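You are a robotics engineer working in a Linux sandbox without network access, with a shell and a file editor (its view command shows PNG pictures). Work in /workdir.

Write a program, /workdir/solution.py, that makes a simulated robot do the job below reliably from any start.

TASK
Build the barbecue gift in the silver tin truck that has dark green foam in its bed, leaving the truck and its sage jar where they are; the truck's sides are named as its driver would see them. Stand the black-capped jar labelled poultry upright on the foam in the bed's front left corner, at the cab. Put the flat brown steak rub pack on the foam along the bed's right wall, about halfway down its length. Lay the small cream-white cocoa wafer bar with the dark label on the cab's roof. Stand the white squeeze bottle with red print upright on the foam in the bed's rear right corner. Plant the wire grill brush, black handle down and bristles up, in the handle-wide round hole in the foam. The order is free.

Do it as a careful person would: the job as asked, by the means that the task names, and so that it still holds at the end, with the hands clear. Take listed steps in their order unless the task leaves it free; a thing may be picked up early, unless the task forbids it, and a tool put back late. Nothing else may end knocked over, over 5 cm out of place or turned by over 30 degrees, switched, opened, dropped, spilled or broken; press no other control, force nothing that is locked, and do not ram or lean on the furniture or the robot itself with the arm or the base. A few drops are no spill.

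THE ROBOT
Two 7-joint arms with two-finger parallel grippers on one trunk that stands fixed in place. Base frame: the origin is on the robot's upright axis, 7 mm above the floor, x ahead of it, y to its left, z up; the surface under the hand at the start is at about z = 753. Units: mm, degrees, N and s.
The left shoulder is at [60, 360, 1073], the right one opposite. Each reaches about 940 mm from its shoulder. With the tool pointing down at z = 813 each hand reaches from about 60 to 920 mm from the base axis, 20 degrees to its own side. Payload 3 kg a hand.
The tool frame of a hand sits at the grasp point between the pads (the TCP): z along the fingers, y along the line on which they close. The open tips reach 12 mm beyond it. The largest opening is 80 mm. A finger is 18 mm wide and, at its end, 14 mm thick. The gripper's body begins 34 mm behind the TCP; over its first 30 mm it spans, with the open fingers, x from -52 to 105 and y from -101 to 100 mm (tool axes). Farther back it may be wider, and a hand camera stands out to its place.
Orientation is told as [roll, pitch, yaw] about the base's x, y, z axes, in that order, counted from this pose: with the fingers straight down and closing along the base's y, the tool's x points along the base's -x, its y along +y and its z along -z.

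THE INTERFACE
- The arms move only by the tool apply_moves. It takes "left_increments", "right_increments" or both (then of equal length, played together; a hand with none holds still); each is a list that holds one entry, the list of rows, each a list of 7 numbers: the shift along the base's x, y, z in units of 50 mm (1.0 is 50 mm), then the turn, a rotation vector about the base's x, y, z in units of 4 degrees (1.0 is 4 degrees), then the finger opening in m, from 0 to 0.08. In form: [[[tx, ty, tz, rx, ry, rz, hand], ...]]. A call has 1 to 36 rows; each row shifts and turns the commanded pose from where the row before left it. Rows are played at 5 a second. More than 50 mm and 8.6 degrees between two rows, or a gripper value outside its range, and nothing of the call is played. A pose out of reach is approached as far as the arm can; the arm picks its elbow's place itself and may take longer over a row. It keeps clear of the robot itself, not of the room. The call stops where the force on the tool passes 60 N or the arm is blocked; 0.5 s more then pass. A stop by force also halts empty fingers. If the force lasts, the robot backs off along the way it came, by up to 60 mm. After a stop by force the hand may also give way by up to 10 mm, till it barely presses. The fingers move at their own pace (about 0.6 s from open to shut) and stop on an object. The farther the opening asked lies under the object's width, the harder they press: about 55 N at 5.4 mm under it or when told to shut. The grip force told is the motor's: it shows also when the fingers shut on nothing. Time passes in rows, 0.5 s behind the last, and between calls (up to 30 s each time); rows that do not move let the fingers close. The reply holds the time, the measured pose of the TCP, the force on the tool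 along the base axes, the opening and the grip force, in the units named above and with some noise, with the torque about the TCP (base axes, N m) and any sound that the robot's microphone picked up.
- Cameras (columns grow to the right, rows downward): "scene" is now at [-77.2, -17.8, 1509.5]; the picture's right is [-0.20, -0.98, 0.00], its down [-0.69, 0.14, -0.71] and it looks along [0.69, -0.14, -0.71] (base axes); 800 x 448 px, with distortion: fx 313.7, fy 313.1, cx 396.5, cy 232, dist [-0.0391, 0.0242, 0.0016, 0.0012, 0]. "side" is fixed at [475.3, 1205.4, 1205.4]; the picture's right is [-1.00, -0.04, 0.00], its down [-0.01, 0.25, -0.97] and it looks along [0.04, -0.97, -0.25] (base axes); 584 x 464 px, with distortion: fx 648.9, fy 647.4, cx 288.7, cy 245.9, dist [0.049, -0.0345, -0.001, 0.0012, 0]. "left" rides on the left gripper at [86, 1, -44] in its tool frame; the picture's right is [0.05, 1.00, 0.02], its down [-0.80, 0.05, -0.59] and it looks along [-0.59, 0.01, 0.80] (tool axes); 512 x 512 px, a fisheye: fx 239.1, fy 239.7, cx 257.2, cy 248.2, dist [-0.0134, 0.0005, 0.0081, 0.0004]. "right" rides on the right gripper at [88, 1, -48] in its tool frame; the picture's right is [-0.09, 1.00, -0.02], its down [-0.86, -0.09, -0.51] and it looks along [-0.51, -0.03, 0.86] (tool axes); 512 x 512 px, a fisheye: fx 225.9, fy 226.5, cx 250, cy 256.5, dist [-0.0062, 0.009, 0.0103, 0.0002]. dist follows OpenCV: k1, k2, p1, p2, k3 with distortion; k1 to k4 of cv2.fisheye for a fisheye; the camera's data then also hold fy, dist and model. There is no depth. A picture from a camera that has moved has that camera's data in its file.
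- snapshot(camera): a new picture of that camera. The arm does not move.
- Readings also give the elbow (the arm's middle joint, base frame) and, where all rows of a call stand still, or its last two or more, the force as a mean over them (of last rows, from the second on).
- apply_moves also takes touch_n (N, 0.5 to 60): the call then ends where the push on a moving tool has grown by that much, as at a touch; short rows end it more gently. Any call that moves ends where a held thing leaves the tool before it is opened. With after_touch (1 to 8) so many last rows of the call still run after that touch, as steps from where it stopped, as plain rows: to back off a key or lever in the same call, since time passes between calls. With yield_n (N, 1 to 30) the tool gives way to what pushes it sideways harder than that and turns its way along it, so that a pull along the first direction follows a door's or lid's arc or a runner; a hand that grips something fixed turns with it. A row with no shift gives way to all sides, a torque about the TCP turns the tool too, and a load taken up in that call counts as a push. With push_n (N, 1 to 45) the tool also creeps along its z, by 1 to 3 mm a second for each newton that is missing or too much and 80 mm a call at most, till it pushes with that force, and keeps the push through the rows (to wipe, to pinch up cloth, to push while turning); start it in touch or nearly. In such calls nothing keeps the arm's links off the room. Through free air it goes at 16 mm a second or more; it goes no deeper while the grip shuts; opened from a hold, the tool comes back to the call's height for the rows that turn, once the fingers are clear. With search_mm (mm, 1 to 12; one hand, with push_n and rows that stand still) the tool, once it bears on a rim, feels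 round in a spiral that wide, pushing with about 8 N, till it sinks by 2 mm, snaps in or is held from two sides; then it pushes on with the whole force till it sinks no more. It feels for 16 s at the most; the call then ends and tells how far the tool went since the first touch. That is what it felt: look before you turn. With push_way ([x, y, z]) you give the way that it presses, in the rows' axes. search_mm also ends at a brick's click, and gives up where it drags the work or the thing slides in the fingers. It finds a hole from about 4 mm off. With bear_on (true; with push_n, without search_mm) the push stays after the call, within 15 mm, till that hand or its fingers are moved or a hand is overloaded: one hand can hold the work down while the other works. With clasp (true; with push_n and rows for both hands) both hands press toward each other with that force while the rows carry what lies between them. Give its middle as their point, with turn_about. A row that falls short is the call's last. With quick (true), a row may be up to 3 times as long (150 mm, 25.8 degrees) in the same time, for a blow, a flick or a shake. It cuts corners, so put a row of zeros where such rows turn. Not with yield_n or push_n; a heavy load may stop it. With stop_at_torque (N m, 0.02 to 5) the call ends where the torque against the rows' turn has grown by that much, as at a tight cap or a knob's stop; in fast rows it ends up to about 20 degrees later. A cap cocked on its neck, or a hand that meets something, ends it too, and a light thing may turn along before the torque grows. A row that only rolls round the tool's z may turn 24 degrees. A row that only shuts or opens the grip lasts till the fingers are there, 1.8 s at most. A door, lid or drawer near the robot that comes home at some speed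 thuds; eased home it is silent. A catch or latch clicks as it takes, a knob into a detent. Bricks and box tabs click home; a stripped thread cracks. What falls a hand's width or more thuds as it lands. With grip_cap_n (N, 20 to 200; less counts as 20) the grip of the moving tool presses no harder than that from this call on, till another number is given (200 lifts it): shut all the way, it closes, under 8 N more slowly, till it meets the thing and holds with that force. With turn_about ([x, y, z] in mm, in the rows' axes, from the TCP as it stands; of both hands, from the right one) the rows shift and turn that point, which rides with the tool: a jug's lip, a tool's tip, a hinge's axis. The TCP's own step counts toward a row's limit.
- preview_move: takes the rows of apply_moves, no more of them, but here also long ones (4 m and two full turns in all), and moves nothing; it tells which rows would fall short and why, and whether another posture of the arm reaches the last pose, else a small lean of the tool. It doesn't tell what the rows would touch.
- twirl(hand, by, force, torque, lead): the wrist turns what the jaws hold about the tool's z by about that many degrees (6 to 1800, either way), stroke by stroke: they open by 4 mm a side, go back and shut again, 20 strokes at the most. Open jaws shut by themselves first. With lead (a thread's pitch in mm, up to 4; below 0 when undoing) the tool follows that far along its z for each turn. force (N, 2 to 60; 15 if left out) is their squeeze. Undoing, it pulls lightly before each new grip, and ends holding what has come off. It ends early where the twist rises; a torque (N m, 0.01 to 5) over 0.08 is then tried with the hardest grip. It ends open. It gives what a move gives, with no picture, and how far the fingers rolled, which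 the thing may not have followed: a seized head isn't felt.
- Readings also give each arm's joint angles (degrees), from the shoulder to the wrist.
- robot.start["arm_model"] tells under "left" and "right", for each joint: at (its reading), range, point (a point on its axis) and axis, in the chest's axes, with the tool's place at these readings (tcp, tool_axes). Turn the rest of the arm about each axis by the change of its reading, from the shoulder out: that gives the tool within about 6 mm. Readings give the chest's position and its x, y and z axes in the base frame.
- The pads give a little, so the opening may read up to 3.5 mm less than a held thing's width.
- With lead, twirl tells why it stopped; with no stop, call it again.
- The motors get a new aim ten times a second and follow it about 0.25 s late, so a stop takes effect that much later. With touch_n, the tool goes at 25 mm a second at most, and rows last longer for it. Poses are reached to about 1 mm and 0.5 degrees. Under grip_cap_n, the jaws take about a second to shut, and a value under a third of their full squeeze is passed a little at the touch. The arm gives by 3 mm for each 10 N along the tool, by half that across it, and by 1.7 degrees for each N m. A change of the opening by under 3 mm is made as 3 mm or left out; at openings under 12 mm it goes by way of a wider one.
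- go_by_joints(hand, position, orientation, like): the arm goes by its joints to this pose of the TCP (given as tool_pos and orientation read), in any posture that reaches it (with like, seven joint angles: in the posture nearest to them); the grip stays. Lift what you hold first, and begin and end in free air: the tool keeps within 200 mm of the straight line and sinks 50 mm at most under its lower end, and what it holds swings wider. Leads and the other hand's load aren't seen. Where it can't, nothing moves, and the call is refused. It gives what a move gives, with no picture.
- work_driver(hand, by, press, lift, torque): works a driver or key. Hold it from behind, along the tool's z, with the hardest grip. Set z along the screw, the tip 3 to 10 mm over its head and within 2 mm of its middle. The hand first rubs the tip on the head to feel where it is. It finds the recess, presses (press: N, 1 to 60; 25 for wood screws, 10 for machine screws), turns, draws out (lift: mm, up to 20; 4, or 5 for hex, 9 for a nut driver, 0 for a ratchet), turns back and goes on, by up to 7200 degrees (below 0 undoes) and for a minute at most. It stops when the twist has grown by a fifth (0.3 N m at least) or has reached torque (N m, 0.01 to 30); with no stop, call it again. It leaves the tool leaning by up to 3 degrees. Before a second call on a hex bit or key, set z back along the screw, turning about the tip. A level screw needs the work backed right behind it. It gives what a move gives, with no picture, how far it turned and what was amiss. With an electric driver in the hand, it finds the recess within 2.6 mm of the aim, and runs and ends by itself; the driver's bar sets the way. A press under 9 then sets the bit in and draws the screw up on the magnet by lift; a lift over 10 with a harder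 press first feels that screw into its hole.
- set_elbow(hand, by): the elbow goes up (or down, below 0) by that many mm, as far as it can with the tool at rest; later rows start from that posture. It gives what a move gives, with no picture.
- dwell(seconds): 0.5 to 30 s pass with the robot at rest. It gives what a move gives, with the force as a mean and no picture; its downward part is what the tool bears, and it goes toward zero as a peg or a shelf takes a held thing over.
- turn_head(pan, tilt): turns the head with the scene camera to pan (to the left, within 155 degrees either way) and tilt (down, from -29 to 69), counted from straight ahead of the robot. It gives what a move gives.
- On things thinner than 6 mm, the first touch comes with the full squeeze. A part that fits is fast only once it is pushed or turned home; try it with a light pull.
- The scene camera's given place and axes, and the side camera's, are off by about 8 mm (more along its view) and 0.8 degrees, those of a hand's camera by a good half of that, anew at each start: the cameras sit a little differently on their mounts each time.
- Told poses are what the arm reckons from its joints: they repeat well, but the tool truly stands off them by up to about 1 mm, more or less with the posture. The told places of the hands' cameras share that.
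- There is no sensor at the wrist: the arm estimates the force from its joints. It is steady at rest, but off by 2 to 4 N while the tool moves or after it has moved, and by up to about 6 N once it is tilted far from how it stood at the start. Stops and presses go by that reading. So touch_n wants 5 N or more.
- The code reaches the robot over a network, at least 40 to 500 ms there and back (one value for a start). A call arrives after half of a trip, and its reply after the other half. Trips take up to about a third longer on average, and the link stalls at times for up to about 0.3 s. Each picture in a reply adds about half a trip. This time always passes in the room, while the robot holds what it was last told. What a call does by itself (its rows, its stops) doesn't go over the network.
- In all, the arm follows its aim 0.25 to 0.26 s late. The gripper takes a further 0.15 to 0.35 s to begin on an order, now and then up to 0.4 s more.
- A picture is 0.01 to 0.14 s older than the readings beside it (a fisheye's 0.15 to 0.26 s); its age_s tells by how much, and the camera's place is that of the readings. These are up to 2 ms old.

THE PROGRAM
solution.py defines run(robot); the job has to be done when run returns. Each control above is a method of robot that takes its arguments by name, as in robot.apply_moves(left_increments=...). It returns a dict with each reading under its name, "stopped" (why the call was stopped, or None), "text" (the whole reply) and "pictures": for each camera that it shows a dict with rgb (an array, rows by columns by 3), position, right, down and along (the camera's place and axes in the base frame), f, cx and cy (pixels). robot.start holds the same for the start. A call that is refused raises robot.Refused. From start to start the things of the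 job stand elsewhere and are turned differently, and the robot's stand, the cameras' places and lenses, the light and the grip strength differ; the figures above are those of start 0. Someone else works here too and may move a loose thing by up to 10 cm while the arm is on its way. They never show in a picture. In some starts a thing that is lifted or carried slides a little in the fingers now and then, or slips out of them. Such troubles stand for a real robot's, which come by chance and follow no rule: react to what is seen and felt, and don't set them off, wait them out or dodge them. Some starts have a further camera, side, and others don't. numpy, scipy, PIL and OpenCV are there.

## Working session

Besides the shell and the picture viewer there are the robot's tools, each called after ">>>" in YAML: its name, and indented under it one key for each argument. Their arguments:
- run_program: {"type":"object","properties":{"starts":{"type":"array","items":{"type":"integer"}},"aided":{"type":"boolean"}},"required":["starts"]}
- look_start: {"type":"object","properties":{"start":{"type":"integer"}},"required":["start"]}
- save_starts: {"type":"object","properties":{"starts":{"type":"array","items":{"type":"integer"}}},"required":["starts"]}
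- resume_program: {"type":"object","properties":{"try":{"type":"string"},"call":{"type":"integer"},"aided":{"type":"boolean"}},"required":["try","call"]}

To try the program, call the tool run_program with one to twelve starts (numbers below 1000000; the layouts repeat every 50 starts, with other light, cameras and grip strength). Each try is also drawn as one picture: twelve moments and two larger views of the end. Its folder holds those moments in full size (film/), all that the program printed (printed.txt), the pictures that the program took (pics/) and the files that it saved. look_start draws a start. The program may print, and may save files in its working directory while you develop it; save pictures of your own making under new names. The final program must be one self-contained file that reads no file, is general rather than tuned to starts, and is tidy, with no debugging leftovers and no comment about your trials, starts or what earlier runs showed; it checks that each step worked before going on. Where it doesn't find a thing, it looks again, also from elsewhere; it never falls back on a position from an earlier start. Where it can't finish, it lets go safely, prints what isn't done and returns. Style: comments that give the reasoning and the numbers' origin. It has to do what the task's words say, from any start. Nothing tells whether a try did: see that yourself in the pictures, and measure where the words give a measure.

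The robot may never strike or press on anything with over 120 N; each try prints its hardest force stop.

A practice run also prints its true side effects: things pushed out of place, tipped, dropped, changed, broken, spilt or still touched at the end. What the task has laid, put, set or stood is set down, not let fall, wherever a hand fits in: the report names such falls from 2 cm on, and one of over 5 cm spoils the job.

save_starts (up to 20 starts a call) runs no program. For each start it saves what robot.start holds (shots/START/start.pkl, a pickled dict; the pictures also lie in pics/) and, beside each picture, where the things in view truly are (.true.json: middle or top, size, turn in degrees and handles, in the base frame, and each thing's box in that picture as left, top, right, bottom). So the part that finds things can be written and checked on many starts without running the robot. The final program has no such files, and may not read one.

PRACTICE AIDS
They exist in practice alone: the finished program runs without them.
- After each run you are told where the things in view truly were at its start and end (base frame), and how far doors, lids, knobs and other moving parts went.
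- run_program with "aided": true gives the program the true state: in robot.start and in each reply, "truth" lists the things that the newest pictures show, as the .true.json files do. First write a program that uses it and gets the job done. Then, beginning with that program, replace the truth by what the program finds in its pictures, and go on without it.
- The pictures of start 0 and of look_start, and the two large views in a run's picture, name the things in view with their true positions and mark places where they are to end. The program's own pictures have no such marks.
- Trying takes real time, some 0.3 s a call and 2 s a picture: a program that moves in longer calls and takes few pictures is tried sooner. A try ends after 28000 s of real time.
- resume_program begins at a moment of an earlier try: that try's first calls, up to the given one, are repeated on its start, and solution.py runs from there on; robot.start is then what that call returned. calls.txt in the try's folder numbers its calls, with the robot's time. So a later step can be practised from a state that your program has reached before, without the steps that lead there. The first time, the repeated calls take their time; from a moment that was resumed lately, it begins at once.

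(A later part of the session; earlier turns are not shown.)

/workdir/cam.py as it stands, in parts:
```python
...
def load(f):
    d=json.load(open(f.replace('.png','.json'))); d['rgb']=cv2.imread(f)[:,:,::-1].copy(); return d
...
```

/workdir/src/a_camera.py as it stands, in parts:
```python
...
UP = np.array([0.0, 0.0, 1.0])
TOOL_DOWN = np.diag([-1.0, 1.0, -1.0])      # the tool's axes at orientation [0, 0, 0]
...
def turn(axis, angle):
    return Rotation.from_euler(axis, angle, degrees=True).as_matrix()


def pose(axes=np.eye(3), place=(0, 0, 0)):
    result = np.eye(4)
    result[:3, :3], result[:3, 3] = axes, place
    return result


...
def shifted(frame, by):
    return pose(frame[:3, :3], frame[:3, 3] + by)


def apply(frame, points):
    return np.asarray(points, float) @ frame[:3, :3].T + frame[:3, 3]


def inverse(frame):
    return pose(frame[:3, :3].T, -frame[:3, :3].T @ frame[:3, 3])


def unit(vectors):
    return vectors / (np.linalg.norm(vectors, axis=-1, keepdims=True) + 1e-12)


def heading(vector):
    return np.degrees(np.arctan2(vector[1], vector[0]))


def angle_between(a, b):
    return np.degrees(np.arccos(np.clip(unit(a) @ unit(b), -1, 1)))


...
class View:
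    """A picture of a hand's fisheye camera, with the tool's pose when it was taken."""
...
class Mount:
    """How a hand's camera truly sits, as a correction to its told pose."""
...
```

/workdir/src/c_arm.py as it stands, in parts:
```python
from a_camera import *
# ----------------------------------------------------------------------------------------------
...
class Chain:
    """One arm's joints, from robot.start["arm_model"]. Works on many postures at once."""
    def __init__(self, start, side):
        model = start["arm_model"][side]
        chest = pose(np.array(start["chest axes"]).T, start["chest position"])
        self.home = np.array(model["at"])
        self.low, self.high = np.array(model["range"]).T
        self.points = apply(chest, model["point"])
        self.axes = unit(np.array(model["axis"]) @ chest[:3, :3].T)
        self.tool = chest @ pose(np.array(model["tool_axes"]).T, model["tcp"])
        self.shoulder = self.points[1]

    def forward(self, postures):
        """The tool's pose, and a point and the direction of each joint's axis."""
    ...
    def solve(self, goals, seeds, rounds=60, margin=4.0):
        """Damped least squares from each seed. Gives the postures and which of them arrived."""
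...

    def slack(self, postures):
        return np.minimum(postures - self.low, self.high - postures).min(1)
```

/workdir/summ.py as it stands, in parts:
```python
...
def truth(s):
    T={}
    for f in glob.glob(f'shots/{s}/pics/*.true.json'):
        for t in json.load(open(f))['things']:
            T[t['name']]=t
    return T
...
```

View /workdir/v/a.png

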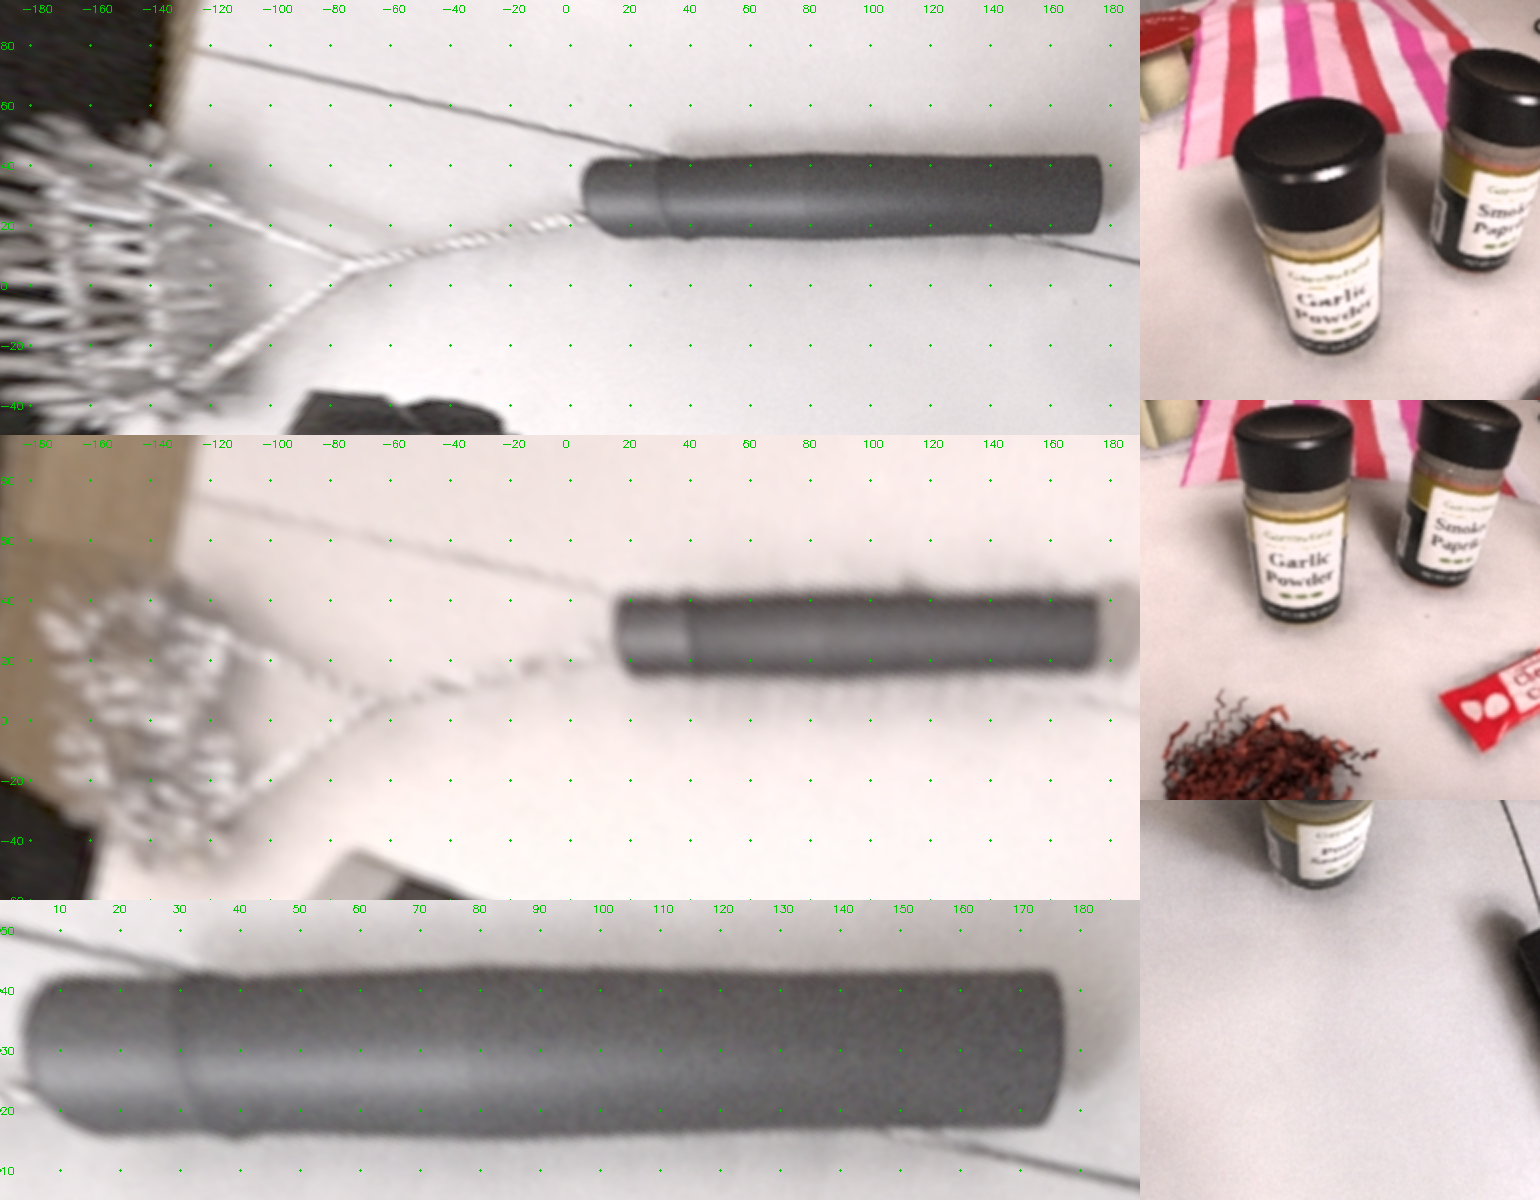

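```bash
cd /workdir; cat > src/b_things.py <<'E'
from a_camera import *
# ----------------------------------------------------------------------------------------------
# The things. Each has its own frame: z up as it is to stand, the origin in the middle of its foot.
# ----------------------------------------------------------------------------------------------

class Box:
    def __init__(self, xs, ys, zs):
        self.low, self.high = np.array([xs, ys, zs], float).T

    def distance(self, points):
        over = np.maximum(self.low - points, points - self.high)
        return np.linalg.norm(np.maximum(over, 0), axis=-1) + np.minimum(over.max(-1), 0)

    def corners(self):
        return np.array(list(itertools.product(*zip(self.low, self.high))))

    def skin(self, pitch=14):
        ticks = [np.linspace(a, b, int((b - a) / pitch) + 2) for a, b in zip(self.low, self.high)]
        points = np.array(list(itertools.product(*ticks)))
        return points[self.distance(points) > -0.1]


class Cylinder:
    def __init__(self, radius, zs, at=(0, 0)):
        self.radius, self.zs, self.at = radius, zs, np.array(at, float)

    def distance(self, points):
        out = np.linalg.norm(points[..., :2] - self.at, axis=-1) - self.radius
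        over = np.maximum(self.zs[0] - points[..., 2], points[..., 2] - self.zs[1])
        return np.hypot(np.maximum(out, 0), np.maximum(over, 0)) + np.minimum(np.maximum(out, over), 0)

    def ring(self, z, count):
        angles = np.linspace(0, 2 * np.pi, count, endpoint=False)
        flat = self.at + self.radius * np.c_[np.cos(angles), np.sin(angles)]
        return np.c_[flat, np.full(count, z)]

    def corners(self):
        return np.vstack([self.ring(z, 48) for z in self.zs])

    def skin(self, pitch=14):
        heights = np.linspace(*self.zs, int(np.ptp(self.zs) / pitch) + 2)
        return np.vstack([self.ring(z, int(6.3 * self.radius / pitch) + 3) for z in heights])


class Thing:
    def __init__(self, name, solids, width=0, squeeze=0, grips=(), is_round=False, goal=None):
        self.name, self.solids, self.width, self.squeeze = name, solids, width, squeeze
        self.grips, self.is_round, self.goal = grips, is_round, goal
        self.pose = None

    def distance(self, points):
        local = apply(inverse(self.pose), points)
        return np.min([solid.distance(local) for solid in self.solids], 0)

    def skin(self):
        return np.vstack([solid.skin() for solid in self.solids])

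    def spins(self):
        """The turns about its own z under which its shape is the same."""
        return [pose(turn("z", angle)) for angle in range(0, 360, 15 if self.is_round else 180)]


def leaning(towards, tilt, roll=180):
    """Tool axes with the fingers tilted from straight down towards a heading.

    A roll of 180 puts the camera on the upper side, clear of the work and looking down on it.
    """
    return turn("z", towards) @ turn("y", -tilt) @ turn("z", roll) @ TOOL_DOWN


def grips(height, tilts, short=0.0):
    """Tool poses in a thing's frame, best first: closing along y, `short` before its axis."""
    return [pose(leaning(0, tilt), (-short, 0, height)) for tilt in tilts]


FOAM, RIM, ROOF = 48, 70, 121


def make_things():
    truck = Thing("truck", [
        Box((-112, 165), (-100, 48), (0, FOAM)), Box((62, 113), (-82, 30), (0, ROOF)),
        Box((113, 165), (-80, 28), (0, 90)), Box((-110, 62), (-94, -81), (0, RIM)),
        Box((-110, 62), (28, 48), (0, 80)), Box((-110, -107), (-82, 30), (0, RIM)),
        Cylinder(22, (FOAM, 147), (-83, 2))])
    pack = Thing("steak rub pack", [Box((-6, 6), (-20, 20), (0, 86)), Box((-1.5, 1.5), (-20, 20), (86, 96))],
                 40, 20, grips(77, (25, 32, 40, 15)) + grips(72, (75, 85), 10), False,
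                 pose(turn("z", -90), (-12, -69, FOAM)))
    jar = Thing("poultry jar", [Cylinder(21, (0, 79)), Cylinder(22, (79, 99))],
                44, 45, grips(96, (20, 30, 40)) + grips(89, (70, 80)), True, pose(place=(38, 2, 43)))
    bar = Thing("cocoa wafer bar", [Box((-42.5, 42.5), (-14, 14), (0, 13))],
                28, 20, grips(16, (15, 25, 35)), False, pose(turn("z", -90), (87, -26, ROOF)))
    bottle = Thing("squeeze bottle", [Cylinder(26.5, (0, 156)), Cylinder(19, (156, 180)), Cylinder(5, (180, 216))],
                   53, 35, grips(140, (63, 68, 75, 85), 2), True, pose(place=(-77.8, -51.5, 45)))
    brush = Thing("grill brush", [Cylinder(13, (0, 160)), Box((-3, 3), (-28, 28), (160, 260)),
                                  Box((-13, 13), (-80, 80), (260, 350))],
                  26, 200, grips(147, (76, 83, 90), 3), True, pose(place=(0, 0, 17)))
    return truck, pack, jar, bar, bottle, brush
E
cat >> src/c_arm.py <<'E'
E
python3 - <<'E'
s=open('/workdir/src/c_arm.py').read()
s=s.replace("from a_camera import *","from b_things import *")
s=s.replace('''        self.shoulder = self.points[1]
''','''        self.shoulder = self.points[1]
        self.sign = np.sign(self.axes[0, 2])        # the two arms count as mirror images
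''')
s=s[:s.index("    def slack")]
s+='''    def seeds(self, goal):
        """Postures to search from: the elbow up or to either side, the wrist every way round."""
        bearing = self.sign * heading(goal[:3, 3] - self.shoulder)
        seeds = np.array([[bearing + swing, 35, -swing, 115, wrist, 25, -45]
                          for swing in (-45, 0, 45) for wrist in (-130, -65, 0, 65, 130)], float)
        rest = self.forward(seeds)[0][:, :3, :3].transpose(0, 2, 1) @ goal[:3, :3]
        roll = np.degrees(np.arctan2(rest[:, 1, 0] - rest[:, 0, 1], rest[:, 0, 0] + rest[:, 1, 1]))
        seeds[:, 6] = np.clip(-45 + self.sign * roll, self.low[6] + 5, self.high[6] - 5)
        return seeds

    def strain(self, postures):
        """A cost that grows near a joint's limit, with a straight arm and with a sunken elbow."""
        slack = np.minimum(postures - self.low, self.high - postures)
        slack[:, 3] = np.minimum(slack[:, 3] + 10, postures[:, 3] - 30)     # straight at 27 degrees
        hinge = self.forward(postures)[2][:, 3]
        return (np.maximum(0, 1 - slack / 30) ** 2).sum(1) * 8 + 1.5 * hinge[:, 2] ** 2

    def balls(self, postures):
        """Spheres round the upper arm, the forearm and the wrist, whose motor stands out sideways."""
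        _, points, axes = self.forward(postures)
        shoulder, elbow, wrist = points[:, 1], points[:, 3], points[:, 5]
        centres = [shoulder + k * (elbow - shoulder) for k in (0.6, 1.0)]
        centres += [elbow + k * (wrist - elbow) for k in (0.25, 0.5, 0.75, 1.0)]
        centres += [wrist + 70 * axes[:, 5], wrist + 70 * axes[:, 5] + 0.25 * (elbow - wrist)]
        return np.stack(centres, 1), np.array([90, 110, 90, 80, 70, 60, 62, 55])


def hand_balls(opening):
    """Points and spheres on the hand, in the tool's frame.

    The fingers and the body's span are as specified; the body's taper, the box on its back and
    the camera on its stalk are measured in a picture of the hand.
    """
    gap = opening / 2
    balls = [(x, side * (gap + out), z, 0) for side in (-1, 1) for x in (-9, 9)
             for out, z in ((0, 12), (14, 12), (14, -8), (26, -24))]
    outline = [(0, -34)] + [(side * x, z) for side in (-1, 1)
                            for x, z in ((17, -35), (20, -47), (22, -63), (24, -85), (25, -108))]
    balls += [(x, y, z, 0) for x, z in outline for y in np.linspace(-101, 101, 15)]
    balls += [(0, y, z, 0) for y in (-101, 101) for z in (-55, -80, -105)]
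    balls += [(x, y, z, 0) for x in (-52, -35) for y in (-18, 0, 18) for z in (-45, -64, -83)]
    balls += [(92, 0, -66, 25), (65, 0, -82, 10), (42, 0, -92, 10), (0, 60, -130, 35), (0, -75, -122, 25)]
    balls += [(0, 0, z, 50) for z in (-140, -175, -210, -245)]
    balls = np.array(balls, float)
    return balls[:, :3], balls[:, 3]


def carried(tools, points):
    """Points of the tool's frame at each of several tool poses."""
    return points @ tools[:, :3, :3].transpose(0, 2, 1) + tools[:, None, :3, 3]


# ----------------------------------------------------------------------------------------------
# Driving an arm
# ----------------------------------------------------------------------------------------------

class Setback(Exception):
    """A step did not work out; the caller looks again and tries anew."""


class Arm:
    def __init__(self, robot, side, readings):
        self.robot, self.side, self.readings = robot, side, readings
        self.chain = Chain(robot.start, side)
        self.mount = Mount()
        self.asked_opening = 80.0
        self.held = None        # the thing in the fingers ...
        self.hold = None        # ... and its pose in the tool's frame

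    def reading(self, name):
        return np.array(self.readings[f"{self.side}_{name}"], float)

    @property
    def tool(self):
        return pose(turn("xyz", self.reading("orientation")) @ TOOL_DOWN, self.reading("tool_pos"))

    @property
    def posture(self):
        return self.reading("joint angles")

    def call(self, control, **arguments):
        reply = getattr(self.robot, control)(**arguments)
        self.readings.update(reply)
        return reply["stopped"]

    def play(self, rows, **options):
        """Plays rows of a shift in mm and a rotation vector in degrees; tells why it stopped."""
        rows = [[*map(float, np.divide(row, [50, 50, 50, 4, 4, 4])), self.asked_opening / 1000] for row in rows]
        for k in range(0, len(rows), 36):
            stopped = self.call("apply_moves", **{self.side + "_increments": [rows[k:k + 36]]}, **options)
            if stopped:
                return stopped
        return None

    def slide(self, goal, pace=20.0, **options):
        """A straight move, at `pace` mm a row."""
        shift = goal[:3, 3] - self.tool[:3, 3]
        twist = Rotation.from_matrix(goal[:3, :3] @ self.tool[:3, :3].T).as_rotvec(degrees=True)
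        count = int(max(np.linalg.norm(shift) / pace, np.linalg.norm(twist) / 5)) + 1
        return self.play([np.r_[shift, twist] / count] * count, **options)

    def fingers(self, opening, **options):
        self.asked_opening = float(opening)
        self.play(np.zeros((3, 6)), **options)

    def swing(self, posture, goal=None):
        """A move by the joints."""
        goal = self.chain.forward(posture[None])[0][0] if goal is None else goal
        angles = Rotation.from_matrix(goal[:3, :3] @ TOOL_DOWN).as_euler("xyz", degrees=True)
        return self.call("go_by_joints", hand=self.side, position=goal[:3, 3].tolist(),
                         orientation=angles.tolist(), like=posture.tolist())

    def look(self):
        self.call("dwell", seconds=0.5)     # a fisheye's picture is up to 0.26 s older than its pose
        picture = self.robot.snapshot(camera=self.side)["pictures"][self.side]
        return View(picture, self.tool, float(self.reading("opening")), self.mount)
'''
open('/workdir/src/c_arm.py','w').write(s)
E
cat > src/d_plan.py <<'E'
from c_arm import *
# ----------------------------------------------------------------------------------------------
# Planning
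# ----------------------------------------------------------------------------------------------

class Station:
    """A tool pose at which a thing is taken or let go, with the ways in and out."""

    def __init__(self, tool, clear, above):
        self.tool = tool
        self.clear = clear      # where the empty hand comes from or goes to
        self.above = above      # where the loaded hand comes from or goes to
        self.cost = 0.0
        self.postures = None    # at tool, clear and above


class Planner:
    """Knows what stands where, and finds grips, postures and paths that keep clear of it."""

    def __init__(self, arms, things, table):
        self.arms, self.things, self.table = arms, things, table
        self.clutter = None

    def gaps(self, points, without=None):
        """The distance from points to the nearest thing other than `without`."""
        gaps = [thing.distance(points) for thing in self.things if thing.pose is not None and thing is not without]
        if self.clutter is None:        # nothing seen yet: keep above the bottle, the tallest thing
            return points[..., 2] - self.table - 220
        return np.min(gaps + [self.clutter.distance(points)], 0)

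    def hand_gap(self, tools, opening, without=None):
        points, radii = hand_balls(opening)
        points = carried(tools, points)
        over_table = points[..., 2] - self.table
        over_table[:, :16] += 20        # only the fingers may come down to the table
        return (np.minimum(self.gaps(points, without), over_table) - radii).min(1)

    def arm_gap(self, arm, postures):
        """How far the arm's links keep from the things, the table and the rest of the robot."""
        centres, radii = arm.chain.balls(postures)
        gap = (np.minimum(self.gaps(centres, arm.held), centres[..., 2] - self.table) - radii).min(1)
        # The hand as three spheres, against the other arm and both arms' columns (90 mm in radius).
        hand, hand_radii = np.array([[30, 0, -60], [0, 0, -120], [0, 0, -220]]), [95, 100, 70]
        centres = np.hstack([centres[:, 4:], carried(arm.chain.forward(postures)[0], hand)])
        radii = np.r_[radii[4:], hand_radii]
        for other in self.arms:
            column = Cylinder(80, (0, other.chain.shoulder[2] + 60), other.chain.shoulder[:2])
            gap = np.minimum(gap, (column.distance(centres) - radii).min(1) + 20)
            if other is not arm:
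                theirs, sizes = other.chain.balls(other.posture[None])
                theirs, sizes = np.vstack([theirs[0], apply(other.tool, hand)]), np.r_[sizes, hand_radii]
                apart = np.linalg.norm(centres[:, :, None] - theirs, axis=-1) - sizes
                gap = np.minimum(gap, (apart.min(2) - radii).min(1))
        return gap

    def whole_gap(self, arm, postures):
        tools = arm.chain.forward(postures)[0]
        gap = np.minimum(self.arm_gap(arm, postures), self.hand_gap(tools, arm.reading("opening"), arm.held))
        if arm.held:
            points = carried(tools, apply(arm.hold, arm.held.skin()))
            gap = np.minimum(gap, np.minimum(self.gaps(points, arm.held), points[..., 2] - self.table).min(1))
        return gap

    def postures_at(self, arm, tool):
        """The clear postures for a tool pose, the easiest to get to first."""
        postures, arrived = arm.chain.solve(tool, np.vstack([arm.posture, arm.chain.seeds(tool)]))
        postures = postures[arrived & (self.arm_gap(arm, postures) > 15)]
        cost = arm.chain.strain(postures) + np.abs(postures - arm.posture).sum(1) / 200
        return postures[np.argsort(cost)]

    def path(self, arm, target):
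        """Postures that lead to the target: the joints' straight line, raised till it is clear."""
        start = arm.posture
        # Knots this close leave go_by_joints no room to stray from the line that is checked here.
        count = int((np.abs(target - start) / [45, 35, 45, 45, 60, 50, 100]).max()) + 1
        ends = self.whole_gap(arm, np.array([start, target]))
        for rise in (0, 40, 80, 130, 190, 260):
            shares = np.linspace(0, 1, count + 1 + (rise > 0))
            knots = start + shares[:, None] * (target - start)
            if rise:
                tools = arm.chain.forward(knots)[0]
                level = tools[[0, -1], 2, 3].min() + rise
                tools[:, 2, 3] = np.maximum(tools[:, 2, 3], level)
                knots = np.vstack([start, arm.chain.solve(tools, knots, 30)[0], target])
                knots = knots[np.r_[np.abs(np.diff(knots, axis=0)).max(1) > 1, True]]
                knots[0] = start
            fine = np.vstack([np.linspace(a, b, 12) for a, b in zip(knots, knots[1:])] + [target])
            places = arm.chain.forward(fine)[0][:, :3, 3]
            # 25 mm of room on the way; near an end that has less, no less than that end has.
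            need = np.min([np.full(len(fine), 25.0)] + [
                gap - 4 + 0.15 * np.linalg.norm(places - place, axis=1)
                for gap, place in zip(ends, places[[0, -1]])], 0)
            if (self.whole_gap(arm, fine) >= need).all():
                return knots[1:] if len(knots) > 1 else target[None]
        return None

    def stations(self, arm, thing, where, grip, opening, rise):
        """Every way for this arm to hold the thing at the pose `where` with this grip."""
        found = []
        for spin in thing.spins():
            tool = where @ spin @ grip
            if tool[2, 2] > 0.1:
                continue
            above = shifted(tool, rise * UP)
            best = None
            for way in (-tool[:3, 2], unit(0.5 * where[:3, 2] - tool[:3, 2])):
                steps = [shifted(tool, k * way) for k in (0, 8, 20, 40, 60)]
                steps += [shifted(tool, k * rise * UP) for k in (0.3, 0.6, 1)]
                gap = self.hand_gap(np.array(steps), opening, thing).min()
                if best is None or gap > best[0] + 1:
                    best = gap, steps[4]
            if best[0] > 2:
                found.append((tool, best[1], above, 3 * max(0, 1 - best[0] / 18) ** 2))
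        if not found:
            return []
        seeds = [arm.chain.seeds(entry[0]) for entry in found]
        owner = np.repeat(np.arange(len(found)), len(seeds[0]))
        postures = np.vstack(seeds)[:, None].repeat(3, 1)
        cost = np.array([entry[3] for entry in found])[owner]
        for k in range(3):
            goals = np.array([entry[k] for entry in found])[owner]
            postures[:, k], good = arm.chain.solve(goals, postures[:, 0], margin=6 if k else 10)
            good &= (self.arm_gap(arm, postures[:, k]) > 12) & (postures[:, k, 3] > 34)
            cost += arm.chain.strain(postures[:, k]) / 3
            owner, postures, cost = owner[good], postures[good], cost[good]
            if not len(owner):
                return []
        stations = []
        for k in np.argsort(cost)[:60]:
            stations.append(Station(*found[owner[k]][:3]))
            stations[-1].cost, stations[-1].postures = cost[k], postures[k]
        return stations

    def transfer(self, arm, thing, source, goal):
        """The cheapest pair of stations to bring the thing from one pose to another, or None."""
        best = None
        for rank, grip in enumerate(thing.grips):
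            if best and best[0] < 0.4 * rank + 1:
                break
            takes = self.stations(arm, thing, source, grip, min(80, thing.width + 36), 45)
            if not takes:
                continue
            rise = max(30, self.table + 100 - goal[2, 3])
            for take, give in itertools.product(takes, self.stations(arm, thing, goal, grip, thing.width + 14, rise)):
                cost = 0.4 * rank + take.cost + 1.5 * give.cost
                cost += np.abs(take.postures[2] - give.postures[2]).sum() / 300
                if best is None or cost < best[0]:
                    best = cost, take, give
        return best
E
cat > dev_truth.py <<'E'
def true_poses(things):
    T={t['name']:t for t in things}; P={}
    def up(n,h,dy=0):
        t=T[n]; return pose(turn('z',t['yaw']+dy),np.array(t['centre'])-[0,0,h])
    if 'round foam hole' in T:
        loc={"truck bed's front left corner":(38,1.9,43),"truck bed's right side":(7,-66.9,48),'gift truck roof':(87,-26,121),"truck bed's rear right corner":(-77.8,-51.5,45),'round foam hole':(0,0,17)}
        R=turn('z',T['round foam hole']['yaw'])
        P['truck']=pose(R,np.mean([np.array(T[n]['top'])-R@p for n,p in loc.items() if n in T],0))
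    if 'steak rub pack' in T: P['steak rub pack']=up('steak rub pack',48,90)
    if 'poultry jar' in T: P['poultry jar']=up('poultry jar',47)
    if 'cocoa candy bar' in T: P['cocoa wafer bar']=up('cocoa candy bar',6.5)
    if 'squeeze bottle' in T: P['squeeze bottle']=up('squeeze bottle',85.5)
    if 'grill brush' in T:
        t=T['grill brush']
        if t['tilt']>45:
            R=turn('z',t['yaw']+90); P['grill brush']=pose(np.array([-UP,-R[:,1],-R[:,0]]).T,np.array(t['centre'])+R@[174.5,29,0])
        else:
            R=turn('z',t['yaw']); P['grill brush']=pose(R,np.array(t['centre'])+R@[-29,0,-174.5])
    return P
E
cat > t5.py <<'E'
import sys,pickle,time,re; sys.path.insert(0,'src')
from d_plan import *
from summ import truth
exec(open('dev_truth.py').read())
class NoC:
    def distance(s,p): return np.full(p.shape[:-1],999.)
np.set_printoptions(linewidth=200,suppress=True)
for s in map(int,sys.argv[1:]):
    st=pickle.load(open(f'shots/{s}/start.pkl','rb'))
    class R: start=st
    rd=dict(st); arms=[Arm(R,h,rd) for h in ('left','right')]
    rd['right_joint angles']=[-50,-30,0,130,0,80,-50]; rd['right_tool_pos']=arms[1].chain.forward(arms[1].posture[None])[0][0,:3,3]
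    th=make_things(); P=true_poses(truth(s).values())
    for t in th: t.pose=P[t.name]
    pl=Planner(arms,th,P['truck'][2,3]); pl.clutter=NoC()
    for t in th[1:]:
        t0=time.time(); g=th[0].pose@t.goal; b=pl.transfer(arms[0],t,t.pose,g)
        if b is None: print(s,t.name,'NONE')
        else: print(s,t.name[:8],'%.1f'%b[0],'tilt %2.0f'%angle_between(b[2].tool[:3,2],-UP),'az %4.0f %4.0f'%(heading(b[1].tool[:3,2]),heading(b[2].tool[:3,2])-heading(th[0].pose[:3,0])+90),b[1].postures[0].round(),b[2].postures[0].round(),'gap',pl.hand_gap(b[2].tool[None],t.width+14,t).round(),'%.1fs'%(time.time()-t0))
        t.pose=g
print(rd['right_tool_pos'])
E
python3 t5.py 0 1 3 5 11 12 15 19
```

```text
Traceback (most recent call last):
  File "/workdir/t5.py", line 17, in <module>
    t0=time.time(); g=th[0].pose@t.goal; b=pl.transfer(arms[0],t,t.pose,g)
                                           ~~~~~~~~~~~^^^^^^^^^^^^^^^^^^^^
  File "/workdir/src/d_plan.py", line 140, in transfer
    takes = self.stations(arm, thing, source, grip, min(80, thing.width + 36), 45)
  File "/workdir/src/d_plan.py", line 124, in stations
    cost += arm.chain.strain(postures[:, k]) / 3
numpy._core._exceptions._UFuncOutputCastingError: Cannot cast ufunc 'add' output from dtype('float64') to dtype('int64') with casting rule 'same_kind'
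```

```bash
cd /workdir; sed -i 's/3 \* max(0, 1 - best/3.0 * max(0, 1 - best/' src/d_plan.py; python3 t5.py 0 1 3 5 11 12 15 19
```

```text
0 steak ru 5.5 tilt 40 az   24    0 [ 46.  44.   0.  95. -60.  44. -64.] [  15.   71.   14.   51.  -13.   20. -184.] gap [4.] 0.6s
0 poultry  1.4 tilt 30 az   64   60 [ 25.  36.  -0. 101. -41.  49. -62.] [  24.   59.   -2.   60.  -31.   47. -108.] gap [11.] 1.2s
0 cocoa wafer bar NONE
0 squeeze  0.3 tilt 63 az  -99  -45 [25. 57.  8. 70. 72. 55. 64.] [20. 61.  3. 56. 75. 45. 77.] gap [21.] 0.6s
0 grill br 1.6 tilt 76 az    6  -30 [ 47.  29. -12. 137. -36.   6.  78.] [ 13.  51.   4.  79. 110.  44.  46.] gap [12.] 0.5s
1 steak ru 0.8 tilt 25 az   28    0 [ 73.  53.   3.  72. -30.  65. -62.] [  31.   54.   -3.   71.   -2.   31. -172.] gap [16.] 0.1s
1 poultry  0.7 tilt 20 az -121  -90 [ 22.   8. -14. 143.  32.  41.  41.] [27. 50. -8. 68. 29. 66. 76.] gap [20.] 0.8s
1 cocoa wafer bar NONE
1 squeeze  0.2 tilt 63 az -116  -60 [36. 45.  8. 88. 74. 58. 55.] [23. 49.  6. 75. 79. 46. 68.] gap [25.] 0.5s
1 grill br 1.6 tilt 76 az   -5  -30 [ 60.  27.  -8. 134. -37.  12.  84.] [ 25.  37.   0. 100. 135.  40.  30.] gap [12.] 0.5s
3 steak ru 1.1 tilt 25 az   86    0 [ 48.  37.  13. 100. -24.  67. -20.] [   8.   52.   14.   77.  -17.   27. -174.] gap [16.] 0.1s
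3 poultry  0.6 tilt 20 az -134  -90 [ 14.  17.  -2. 130.  25.  46.  39.] [17. 51. -9. 67. 29. 69. 66.] gap [20.] 0.7s
3 cocoa wafer bar NONE
3 squeeze  0.3 tilt 63 az -116  -60 [27. 40.  7. 96. 71. 64. 50.] [11. 48.  7. 78. 73. 54. 64.] gap [25.] 0.6s
3 grill br 1.7 tilt 76 az   15  -30 [ 87.  31. -34. 143.  28.   7.  45.] [ 26.  38. -17. 103. 127.  55.  39.] gap [12.] 0.5s
5 steak ru 1.3 tilt 25 az  -91    0 [  41.   66.   40.   73.  -42.   32. -185.] [  22.   61.    0.   59.    0.   35. -181.] gap [16.] 0.1s
5 poultry  1.3 tilt 20 az  121   75 [ 29.  22. -10. 122. -11.  52. -32.] [ 29.  54. -10.  65. -13.  57. -98.] gap [11.] 0.8s
5 cocoa wafer bar NONE
5 squeeze  0.2 tilt 63 az -126  -60 [32. 57.  5. 66. 63. 74. 60.] [15. 56.  6. 64. 71. 54. 71.] gap [25.] 0.6s
5 grill br 1.5 tilt 76 az  -12  -30 [ 49.  28. -10. 137. -38.   4.  67.] [ 15.  42.   2.  93. 123.  43.  37.] gap [12.] 0.5s
11 steak ru 5.0 tilt 32 az  -14    0 [  68.   77.  -18.   37.  -11.   47. -120.] [   3.   58.   14.   69.  -16.   23. -178.] gap [10.] 0.5s
11 poultry  1.0 tilt 20 az  141   90 [  6.  23. -11. 119. -12.  53. -35.] [ 19.  57.  -9.  57. -13.  65. -89.] gap [15.] 0.6s
11 cocoa wafer bar NONE
11 squeeze  0.2 tilt 63 az  -84  -45 [24. 46.  7. 86. 86. 44. 57.] [ 9. 49.  5. 75. 81. 42. 69.] gap [21.] 0.6s
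11 grill br 1.7 tilt 76 az   18  -30 [ 43.  24. -14. 142. -40.   7.  88.] [  3.  42.   4.  93. 116.  45.  40.] gap [12.] 0.5s
12 steak ru 0.6 tilt 25 az  -52    0 [  42.   32.    5.  123.  -13.    0. -173.] [   6.   50.   14.   81.  -17.   26. -174.] gap [16.] 0.1s
12 poultry  0.6 tilt 20 az -105  -90 [  7.  14. -14. 136.  33.  43.  42.] [15. 49. -9. 70. 29. 68. 65.] gap [20.] 0.8s
12 cocoa wafer bar NONE
12 squeeze  0.2 tilt 63 az -107  -60 [18. 39.  7. 98. 71. 64. 49.] [ 8. 46.  7. 81. 74. 55. 63.] gap [25.] 0.6s
12 grill br 1.6 tilt 76 az   -2  -30 [ 69.  26. -23. 148.   8.  -2.  39.] [ 24.  36. -17. 105. 126.  55.  39.] gap [12.] 0.5s
15 steak ru 2.7 tilt 32 az  -88    0 [41. 45. -4. 91. 54. 34. 87.] [  26.   65.   -4.   55.   -2.   29. -170.] gap [10.] 0.4s
15 poultry  1.5 tilt 30 az   96   60 [ 25.  20.  -2. 125. -32.  55. -38.] [ 26.  54.  -1.  65. -34.  55. -93.] gap [11.] 1.4s
15 cocoa wafer bar NONE
15 squeeze  0.2 tilt 63 az  -78  -45 [47. 59.  1. 64. 94. 26. 70.] [25. 55.  2. 65. 86. 31. 75.] gap [21.] 0.6s
15 grill br 1.6 tilt 76 az   24  -30 [ 66.  35. -15. 121. -13.  23.  90.] [ 21.  44.   0.  88. 133.  36.  34.] gap [12.] 0.5s
19 steak ru 3.0 tilt 25 az  -88    0 [  15.   67.   51.   83.  -51.   34. -192.] [   0.   43.   14.   93.  -18.   20. -173.] gap [16.] 0.5s
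19 poultry  0.5 tilt 20 az  -91  -90 [ -6.  13. -13. 137.  34.  42.  42.] [ 12.  41. -10.  85.  30.  63.  62.] gap [20.] 0.7s
19 cocoa wafer bar NONE
19 squeeze  0.3 tilt 63 az   65   75 [ 46.  37.  -3. 101. -57.  80. -41.] [ 33.  48.  -5.  77. -65.  73. -59.] gap [25.] 0.6s
19 grill br 1.8 tilt 76 az   13  -30 [ 76.  26. -24. 152.  58.  -3.   9.] [ 22.  32. -20. 114. 128.  58.  35.] gap [12.] 0.6s
[ 313.34868655 -661.63951192 1195.54829473]
```

```bash
cd /workdir; sed -i 's/wrist + 70 \* axes\[:, 5\], wrist + 70 \* axes/wrist - 70 * axes[:, 5], wrist - 70 * axes/' src/c_arm.py; sed -i 's/if best\[0\] > 2:/if best[0] > 0.8:/' src/d_plan.py
cat > aided.py <<'E'
import pickle
np.set_printoptions(linewidth=200,suppress=True)
class NoC:
    def distance(s,p): return p[...,2]-600
def log(*a):
    with open('log.txt','a') as f: print(*a,file=f)
SH=[]
class Job:
    def __init__(s,robot):
        s.robot=robot; s.rd=dict(robot.start)
        s.left,s.right=s.arms=[Arm(robot,h,s.rd) for h in ('left','right')]
        s.things=make_things(); s.truck,s.pack,s.jar,s.bar,s.bottle,s.brush=s.things
        s.pl=Planner(s.arms,s.things,760.)
        for a in s.arms: SH.append(dict(pic=robot.start['pictures'][a.side],cam=a.side,tag='start',tool=a.tool,open=80,truth=robot.start['truth']))
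    def snap(s,arm,tag):
        arm.call('dwell',seconds=0.5)
        r=s.robot.snapshot(camera=arm.side); s.rd['truth']=r['truth']
        SH.append(dict(pic=r['pictures'][arm.side],cam=arm.side,tag=tag,tool=arm.tool,open=float(arm.reading('opening')),truth=r['truth'],hold=arm.hold))
    def go(s,arm,tool,q=None):
        if q is None:
            qs=s.pl.postures_at(arm,tool)
            if not len(qs): log('no posture',tool[:3,3]); return False
            q=qs[0]
        kn=s.pl.path(arm,q)
        if kn is None: log('no path'); raise Setback('no path')
        for i,k in enumerate(kn):
            st=arm.swing(k,tool if i==len(kn)-1 else None)
            log(' swing',s.rd['t'],k.round(),np.abs(arm.posture-k).max().round(1),st,s.inhand(arm))
            if st: raise Setback(st)
        log(' at',(arm.tool[:3,3]-tool[:3,3]).round(1))
        return True
    def inhand(s,arm):
        if not arm.held: return ''
        n={'cocoa wafer bar':'cocoa candy bar'}.get(arm.held.name,arm.held.name)
        for t in s.rd['truth']:
            if t['name']==n: return 'inhand %s tilt %s open %s F %s'%(apply(inverse(arm.tool),t['centre']).round(1),t['tilt'],arm.reading('opening'),arm.reading('grasp_force'))
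    def sl(s,arm,tool,**k):
        st=arm.slide(tool,**k); log(' slide',s.rd['t'],(arm.tool[:3,3]-tool[:3,3]).round(1),arm.posture.round(),arm.reading('wrist_force'),st,s.inhand(arm),s.rd.get('sound','')); return st
    def run(s):
        z=760
        P=true_poses(s.robot.start['truth'])
        for x,y,h,az,ti in [(600,-350,300,-90,20),(400,-330,300,-10,30)]:
            s.go(s.right,pose(leaning(az,ti),(x,y,z+h))); s.snap(s.right,'survey')
        s.go(s.right,pose(leaning(-90,0),(300,-650,1180)))
        for x,y,h,az,ti in [(700,200,300,170,5),(660,-20,300,90,25),(420,60,300,20,30),(450,400,300,-10,30)]:
            s.go(s.left,pose(leaning(az,ti),(x,y,z+h))); s.snap(s.left,'survey')
        for t in s.things: t.pose=P[t.name]
        s.pl.table=P['truck'][2,3]; s.pl.clutter=NoC()
        a=s.left
        for p,az,ti in [((0,90,230),-90,50),((30,-10,200),-90,35),((-20,-20,200),-30,30)]:
            s.go(a,s.truck.pose@pose(leaning(az,ti),p)) and s.snap(a,'truck')
        az=heading(s.jar.pose[:3,0])-90
        s.go(a,pose(leaning(az,0),s.jar.pose[:3,3]+turn('z',az)@[35,0,125])) and s.snap(a,'label')
        for t in s.things[1:]:
            for attempt in range(3):
                try:
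                    if s.one(t): break
                except (Setback,s.robot.Refused) as e:
                    log('SETBACK',t.name,e,s.rd['text']); print('SETBACK',t.name,e)
                    a.held=None; a.hold=None; a.call('dwell',seconds=2); s.snap(a,'setback '+t.name); a.fingers(80); s.sl(a,shifted(a.tool,80*UP)); s.snap(a,'setback '+t.name); t.pose=None
                    break
    def one(s,t):
        a=s.left; goal=s.truck.pose@t.goal
        b=s.pl.transfer(a,t,t.pose,goal)
        if b is None: print('no plan',t.name); return True
        _,take,give=b; log('PLAN',t.name,b[0])
        a.fingers(min(80,t.width+36))
        s.go(a,take.clear,take.postures[1]); s.snap(a,'pre '+t.name)
        P=true_poses(s.rd['truth'])
        moved=False
        for o in s.things:
            if o.name in P and o.pose is not None and np.linalg.norm(P[o.name][:3,3]-o.pose[:3,3])>8: print('MOVED',o.name,(P[o.name][:3,3]-o.pose[:3,3]).round(),'while going to',t.name,s.rd['t']); o.pose=P[o.name]; moved=True
        if moved: return False
        if s.sl(a,take.tool,pace=12): raise Setback('approach')
        a.fingers(0,grip_cap_n=t.squeeze)
        a.held=t; a.hold=inverse(take.tool)@t.pose; log(' shut',s.inhand(a))
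        if s.sl(a,take.above,pace=10): raise Setback('lift')
        s.snap(a,'lifted '+t.name)
        s.go(a,give.above,give.postures[2]); s.snap(a,'above '+t.name)
        if s.sl(a,shifted(give.tool,(37 if t is s.brush else 9)*UP),pace=8): raise Setback('lower')
        s.sl(a,shifted(give.tool,(35 if t is s.brush else 7)*UP),pace=8)
        s.snap(a,'low '+t.name)
        s.sl(a,shifted(give.tool,-5*UP),pace=1.5,touch_n=6)
        s.snap(a,'down '+t.name); log(' force',a.reading('wrist_force'))
        a.fingers(t.width+14); a.held=None; a.hold=None; t.pose=goal
        s.sl(a,give.clear,pace=10); s.snap(a,'done '+t.name)
        P=true_poses(s.rd['truth'])
        if t.name in P: log('RESULT',t.name,(inverse(goal)@P[t.name])[:3,3].round(1))
        return True
def run(robot):
    try: Job(robot).run()
    finally: pickle.dump(SH,open('shots.pkl','wb'))
E
cat > build.py <<'E'
import sys,re,glob
parts=[re.sub(r'^from [a-z]_\w+ import \*\n','',open(f).read(),flags=re.M).strip('\n') for f in sys.argv[1:]]
open('solution.py','w').write('\n\n\n'.join(parts)+'\n')
E
python3 build.py src/[a-d]_*.py dev_truth.py aided.py; python3 t5.py 0 3 | grep cocoa
```

```text
0 cocoa wafer bar NONE
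3 cocoa wafer bar NONE
```

>>> run_program:
  starts: [1]
  aided: true

```text
start 1: the program ran to its end; ended at 264 s after 165 calls; force stops 0; side effects: thermometer was pushed out of place; shred was pushed out of place; picture: runs/005_start1/film.png
truly, at the start (base frame, mm): poultry jar middle [485.0, 264.0, 812.0], turned -166.0 degrees; truck bed's front left corner top [743.0, 28.0, 808.0], turned 67.0 degrees; steak rub pack middle [315.0, -326.0, 813.0], turned -62.0 degrees; truck bed's right side top [794.0, -27.0, 813.0], turned 67.0 degrees; cocoa candy bar middle [353.0, 146.0, 771.0], turned -75.0 degrees; gift truck roof top [788.0, 62.0, 886.0], turned 67.0 degrees; squeeze bottle middle [517.0, -230.0, 850.0], turned 154.0 degrees; truck bed's rear right corner top [746.0, -99.0, 810.0], turned 67.0 degrees; grill brush middle [338.0, -89.0, 778.0], turned -95.0 degrees; round foam hole top [730.0, -7.0, 782.0], turned 67.0 degrees; nozzle tip cap middle [517.0, -230.0, 974.0], turned 154.0 degrees; cap tether middle [497.0, -234.0, 950.0]; jar cap middle [485.0, 264.0, 853.0], turned -166.0 degrees; nozzle cap middle [517.0, -230.0, 951.0], turned 154.0 degrees; nougat multipack middle [667.0, 223.0, 773.0], turned -3.0 degrees; stick-on gift bow middle [454.0, 416.0, 775.0], turned -69.0 degrees
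truly, at the end (base frame, mm): poultry jar middle [745.0, 32.0, 855.0], turned -158.0 degrees; truck bed's front left corner top [744.0, 31.0, 808.0], turned 66.0 degrees; steak rub pack middle [824.0, -124.0, 785.0], turned 165.0 degrees; truck bed's right side top [795.0, -25.0, 813.0], turned 66.0 degrees; cocoa candy bar middle [353.0, 146.0, 771.0], turned -75.0 degrees; gift truck roof top [788.0, 65.0, 886.0], turned 67.0 degrees; squeeze bottle middle [750.0, -96.0, 895.0], turned -173.0 degrees; truck bed's rear right corner top [747.0, -96.0, 810.0], turned 66.0 degrees; grill brush middle [943.0, -150.0, 812.0], turned -117.0 degrees; round foam hole top [731.0, -4.0, 782.0], turned 66.0 degrees; jar cap middle [745.0, 32.0, 896.0], turned -158.0 degrees; jar cap middle [696.0, -80.0, 901.0], turned -116.0 degrees; sage jar middle [696.0, -80.0, 860.0], turned -116.0 degrees; paper shred tuft middle [651.0, 39.0, 792.0]; paper shred tuft middle [675.0, -69.0, 832.0]; nozzle cap middle [752.0, -100.0, 995.0], turned -173.0 degrees
truly, parts that move: gift truck front left wheel turns from 0 (shut) to 360 (open) degrees: -0 at the start, -5.6 to -0 on the way, -5.6 at the end; gift truck rear left wheel turns from 0 (shut) to 360 (open) degrees: -0 at the start, -5.7 to -0 on the way, -5.7 at the end; gift truck rear right wheel turns from 0 (shut) to 360 (open) degrees: -0 at the start, -5.7 to -0 on the way, -5.6 at the end
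no plan cocoa wafer bar
```

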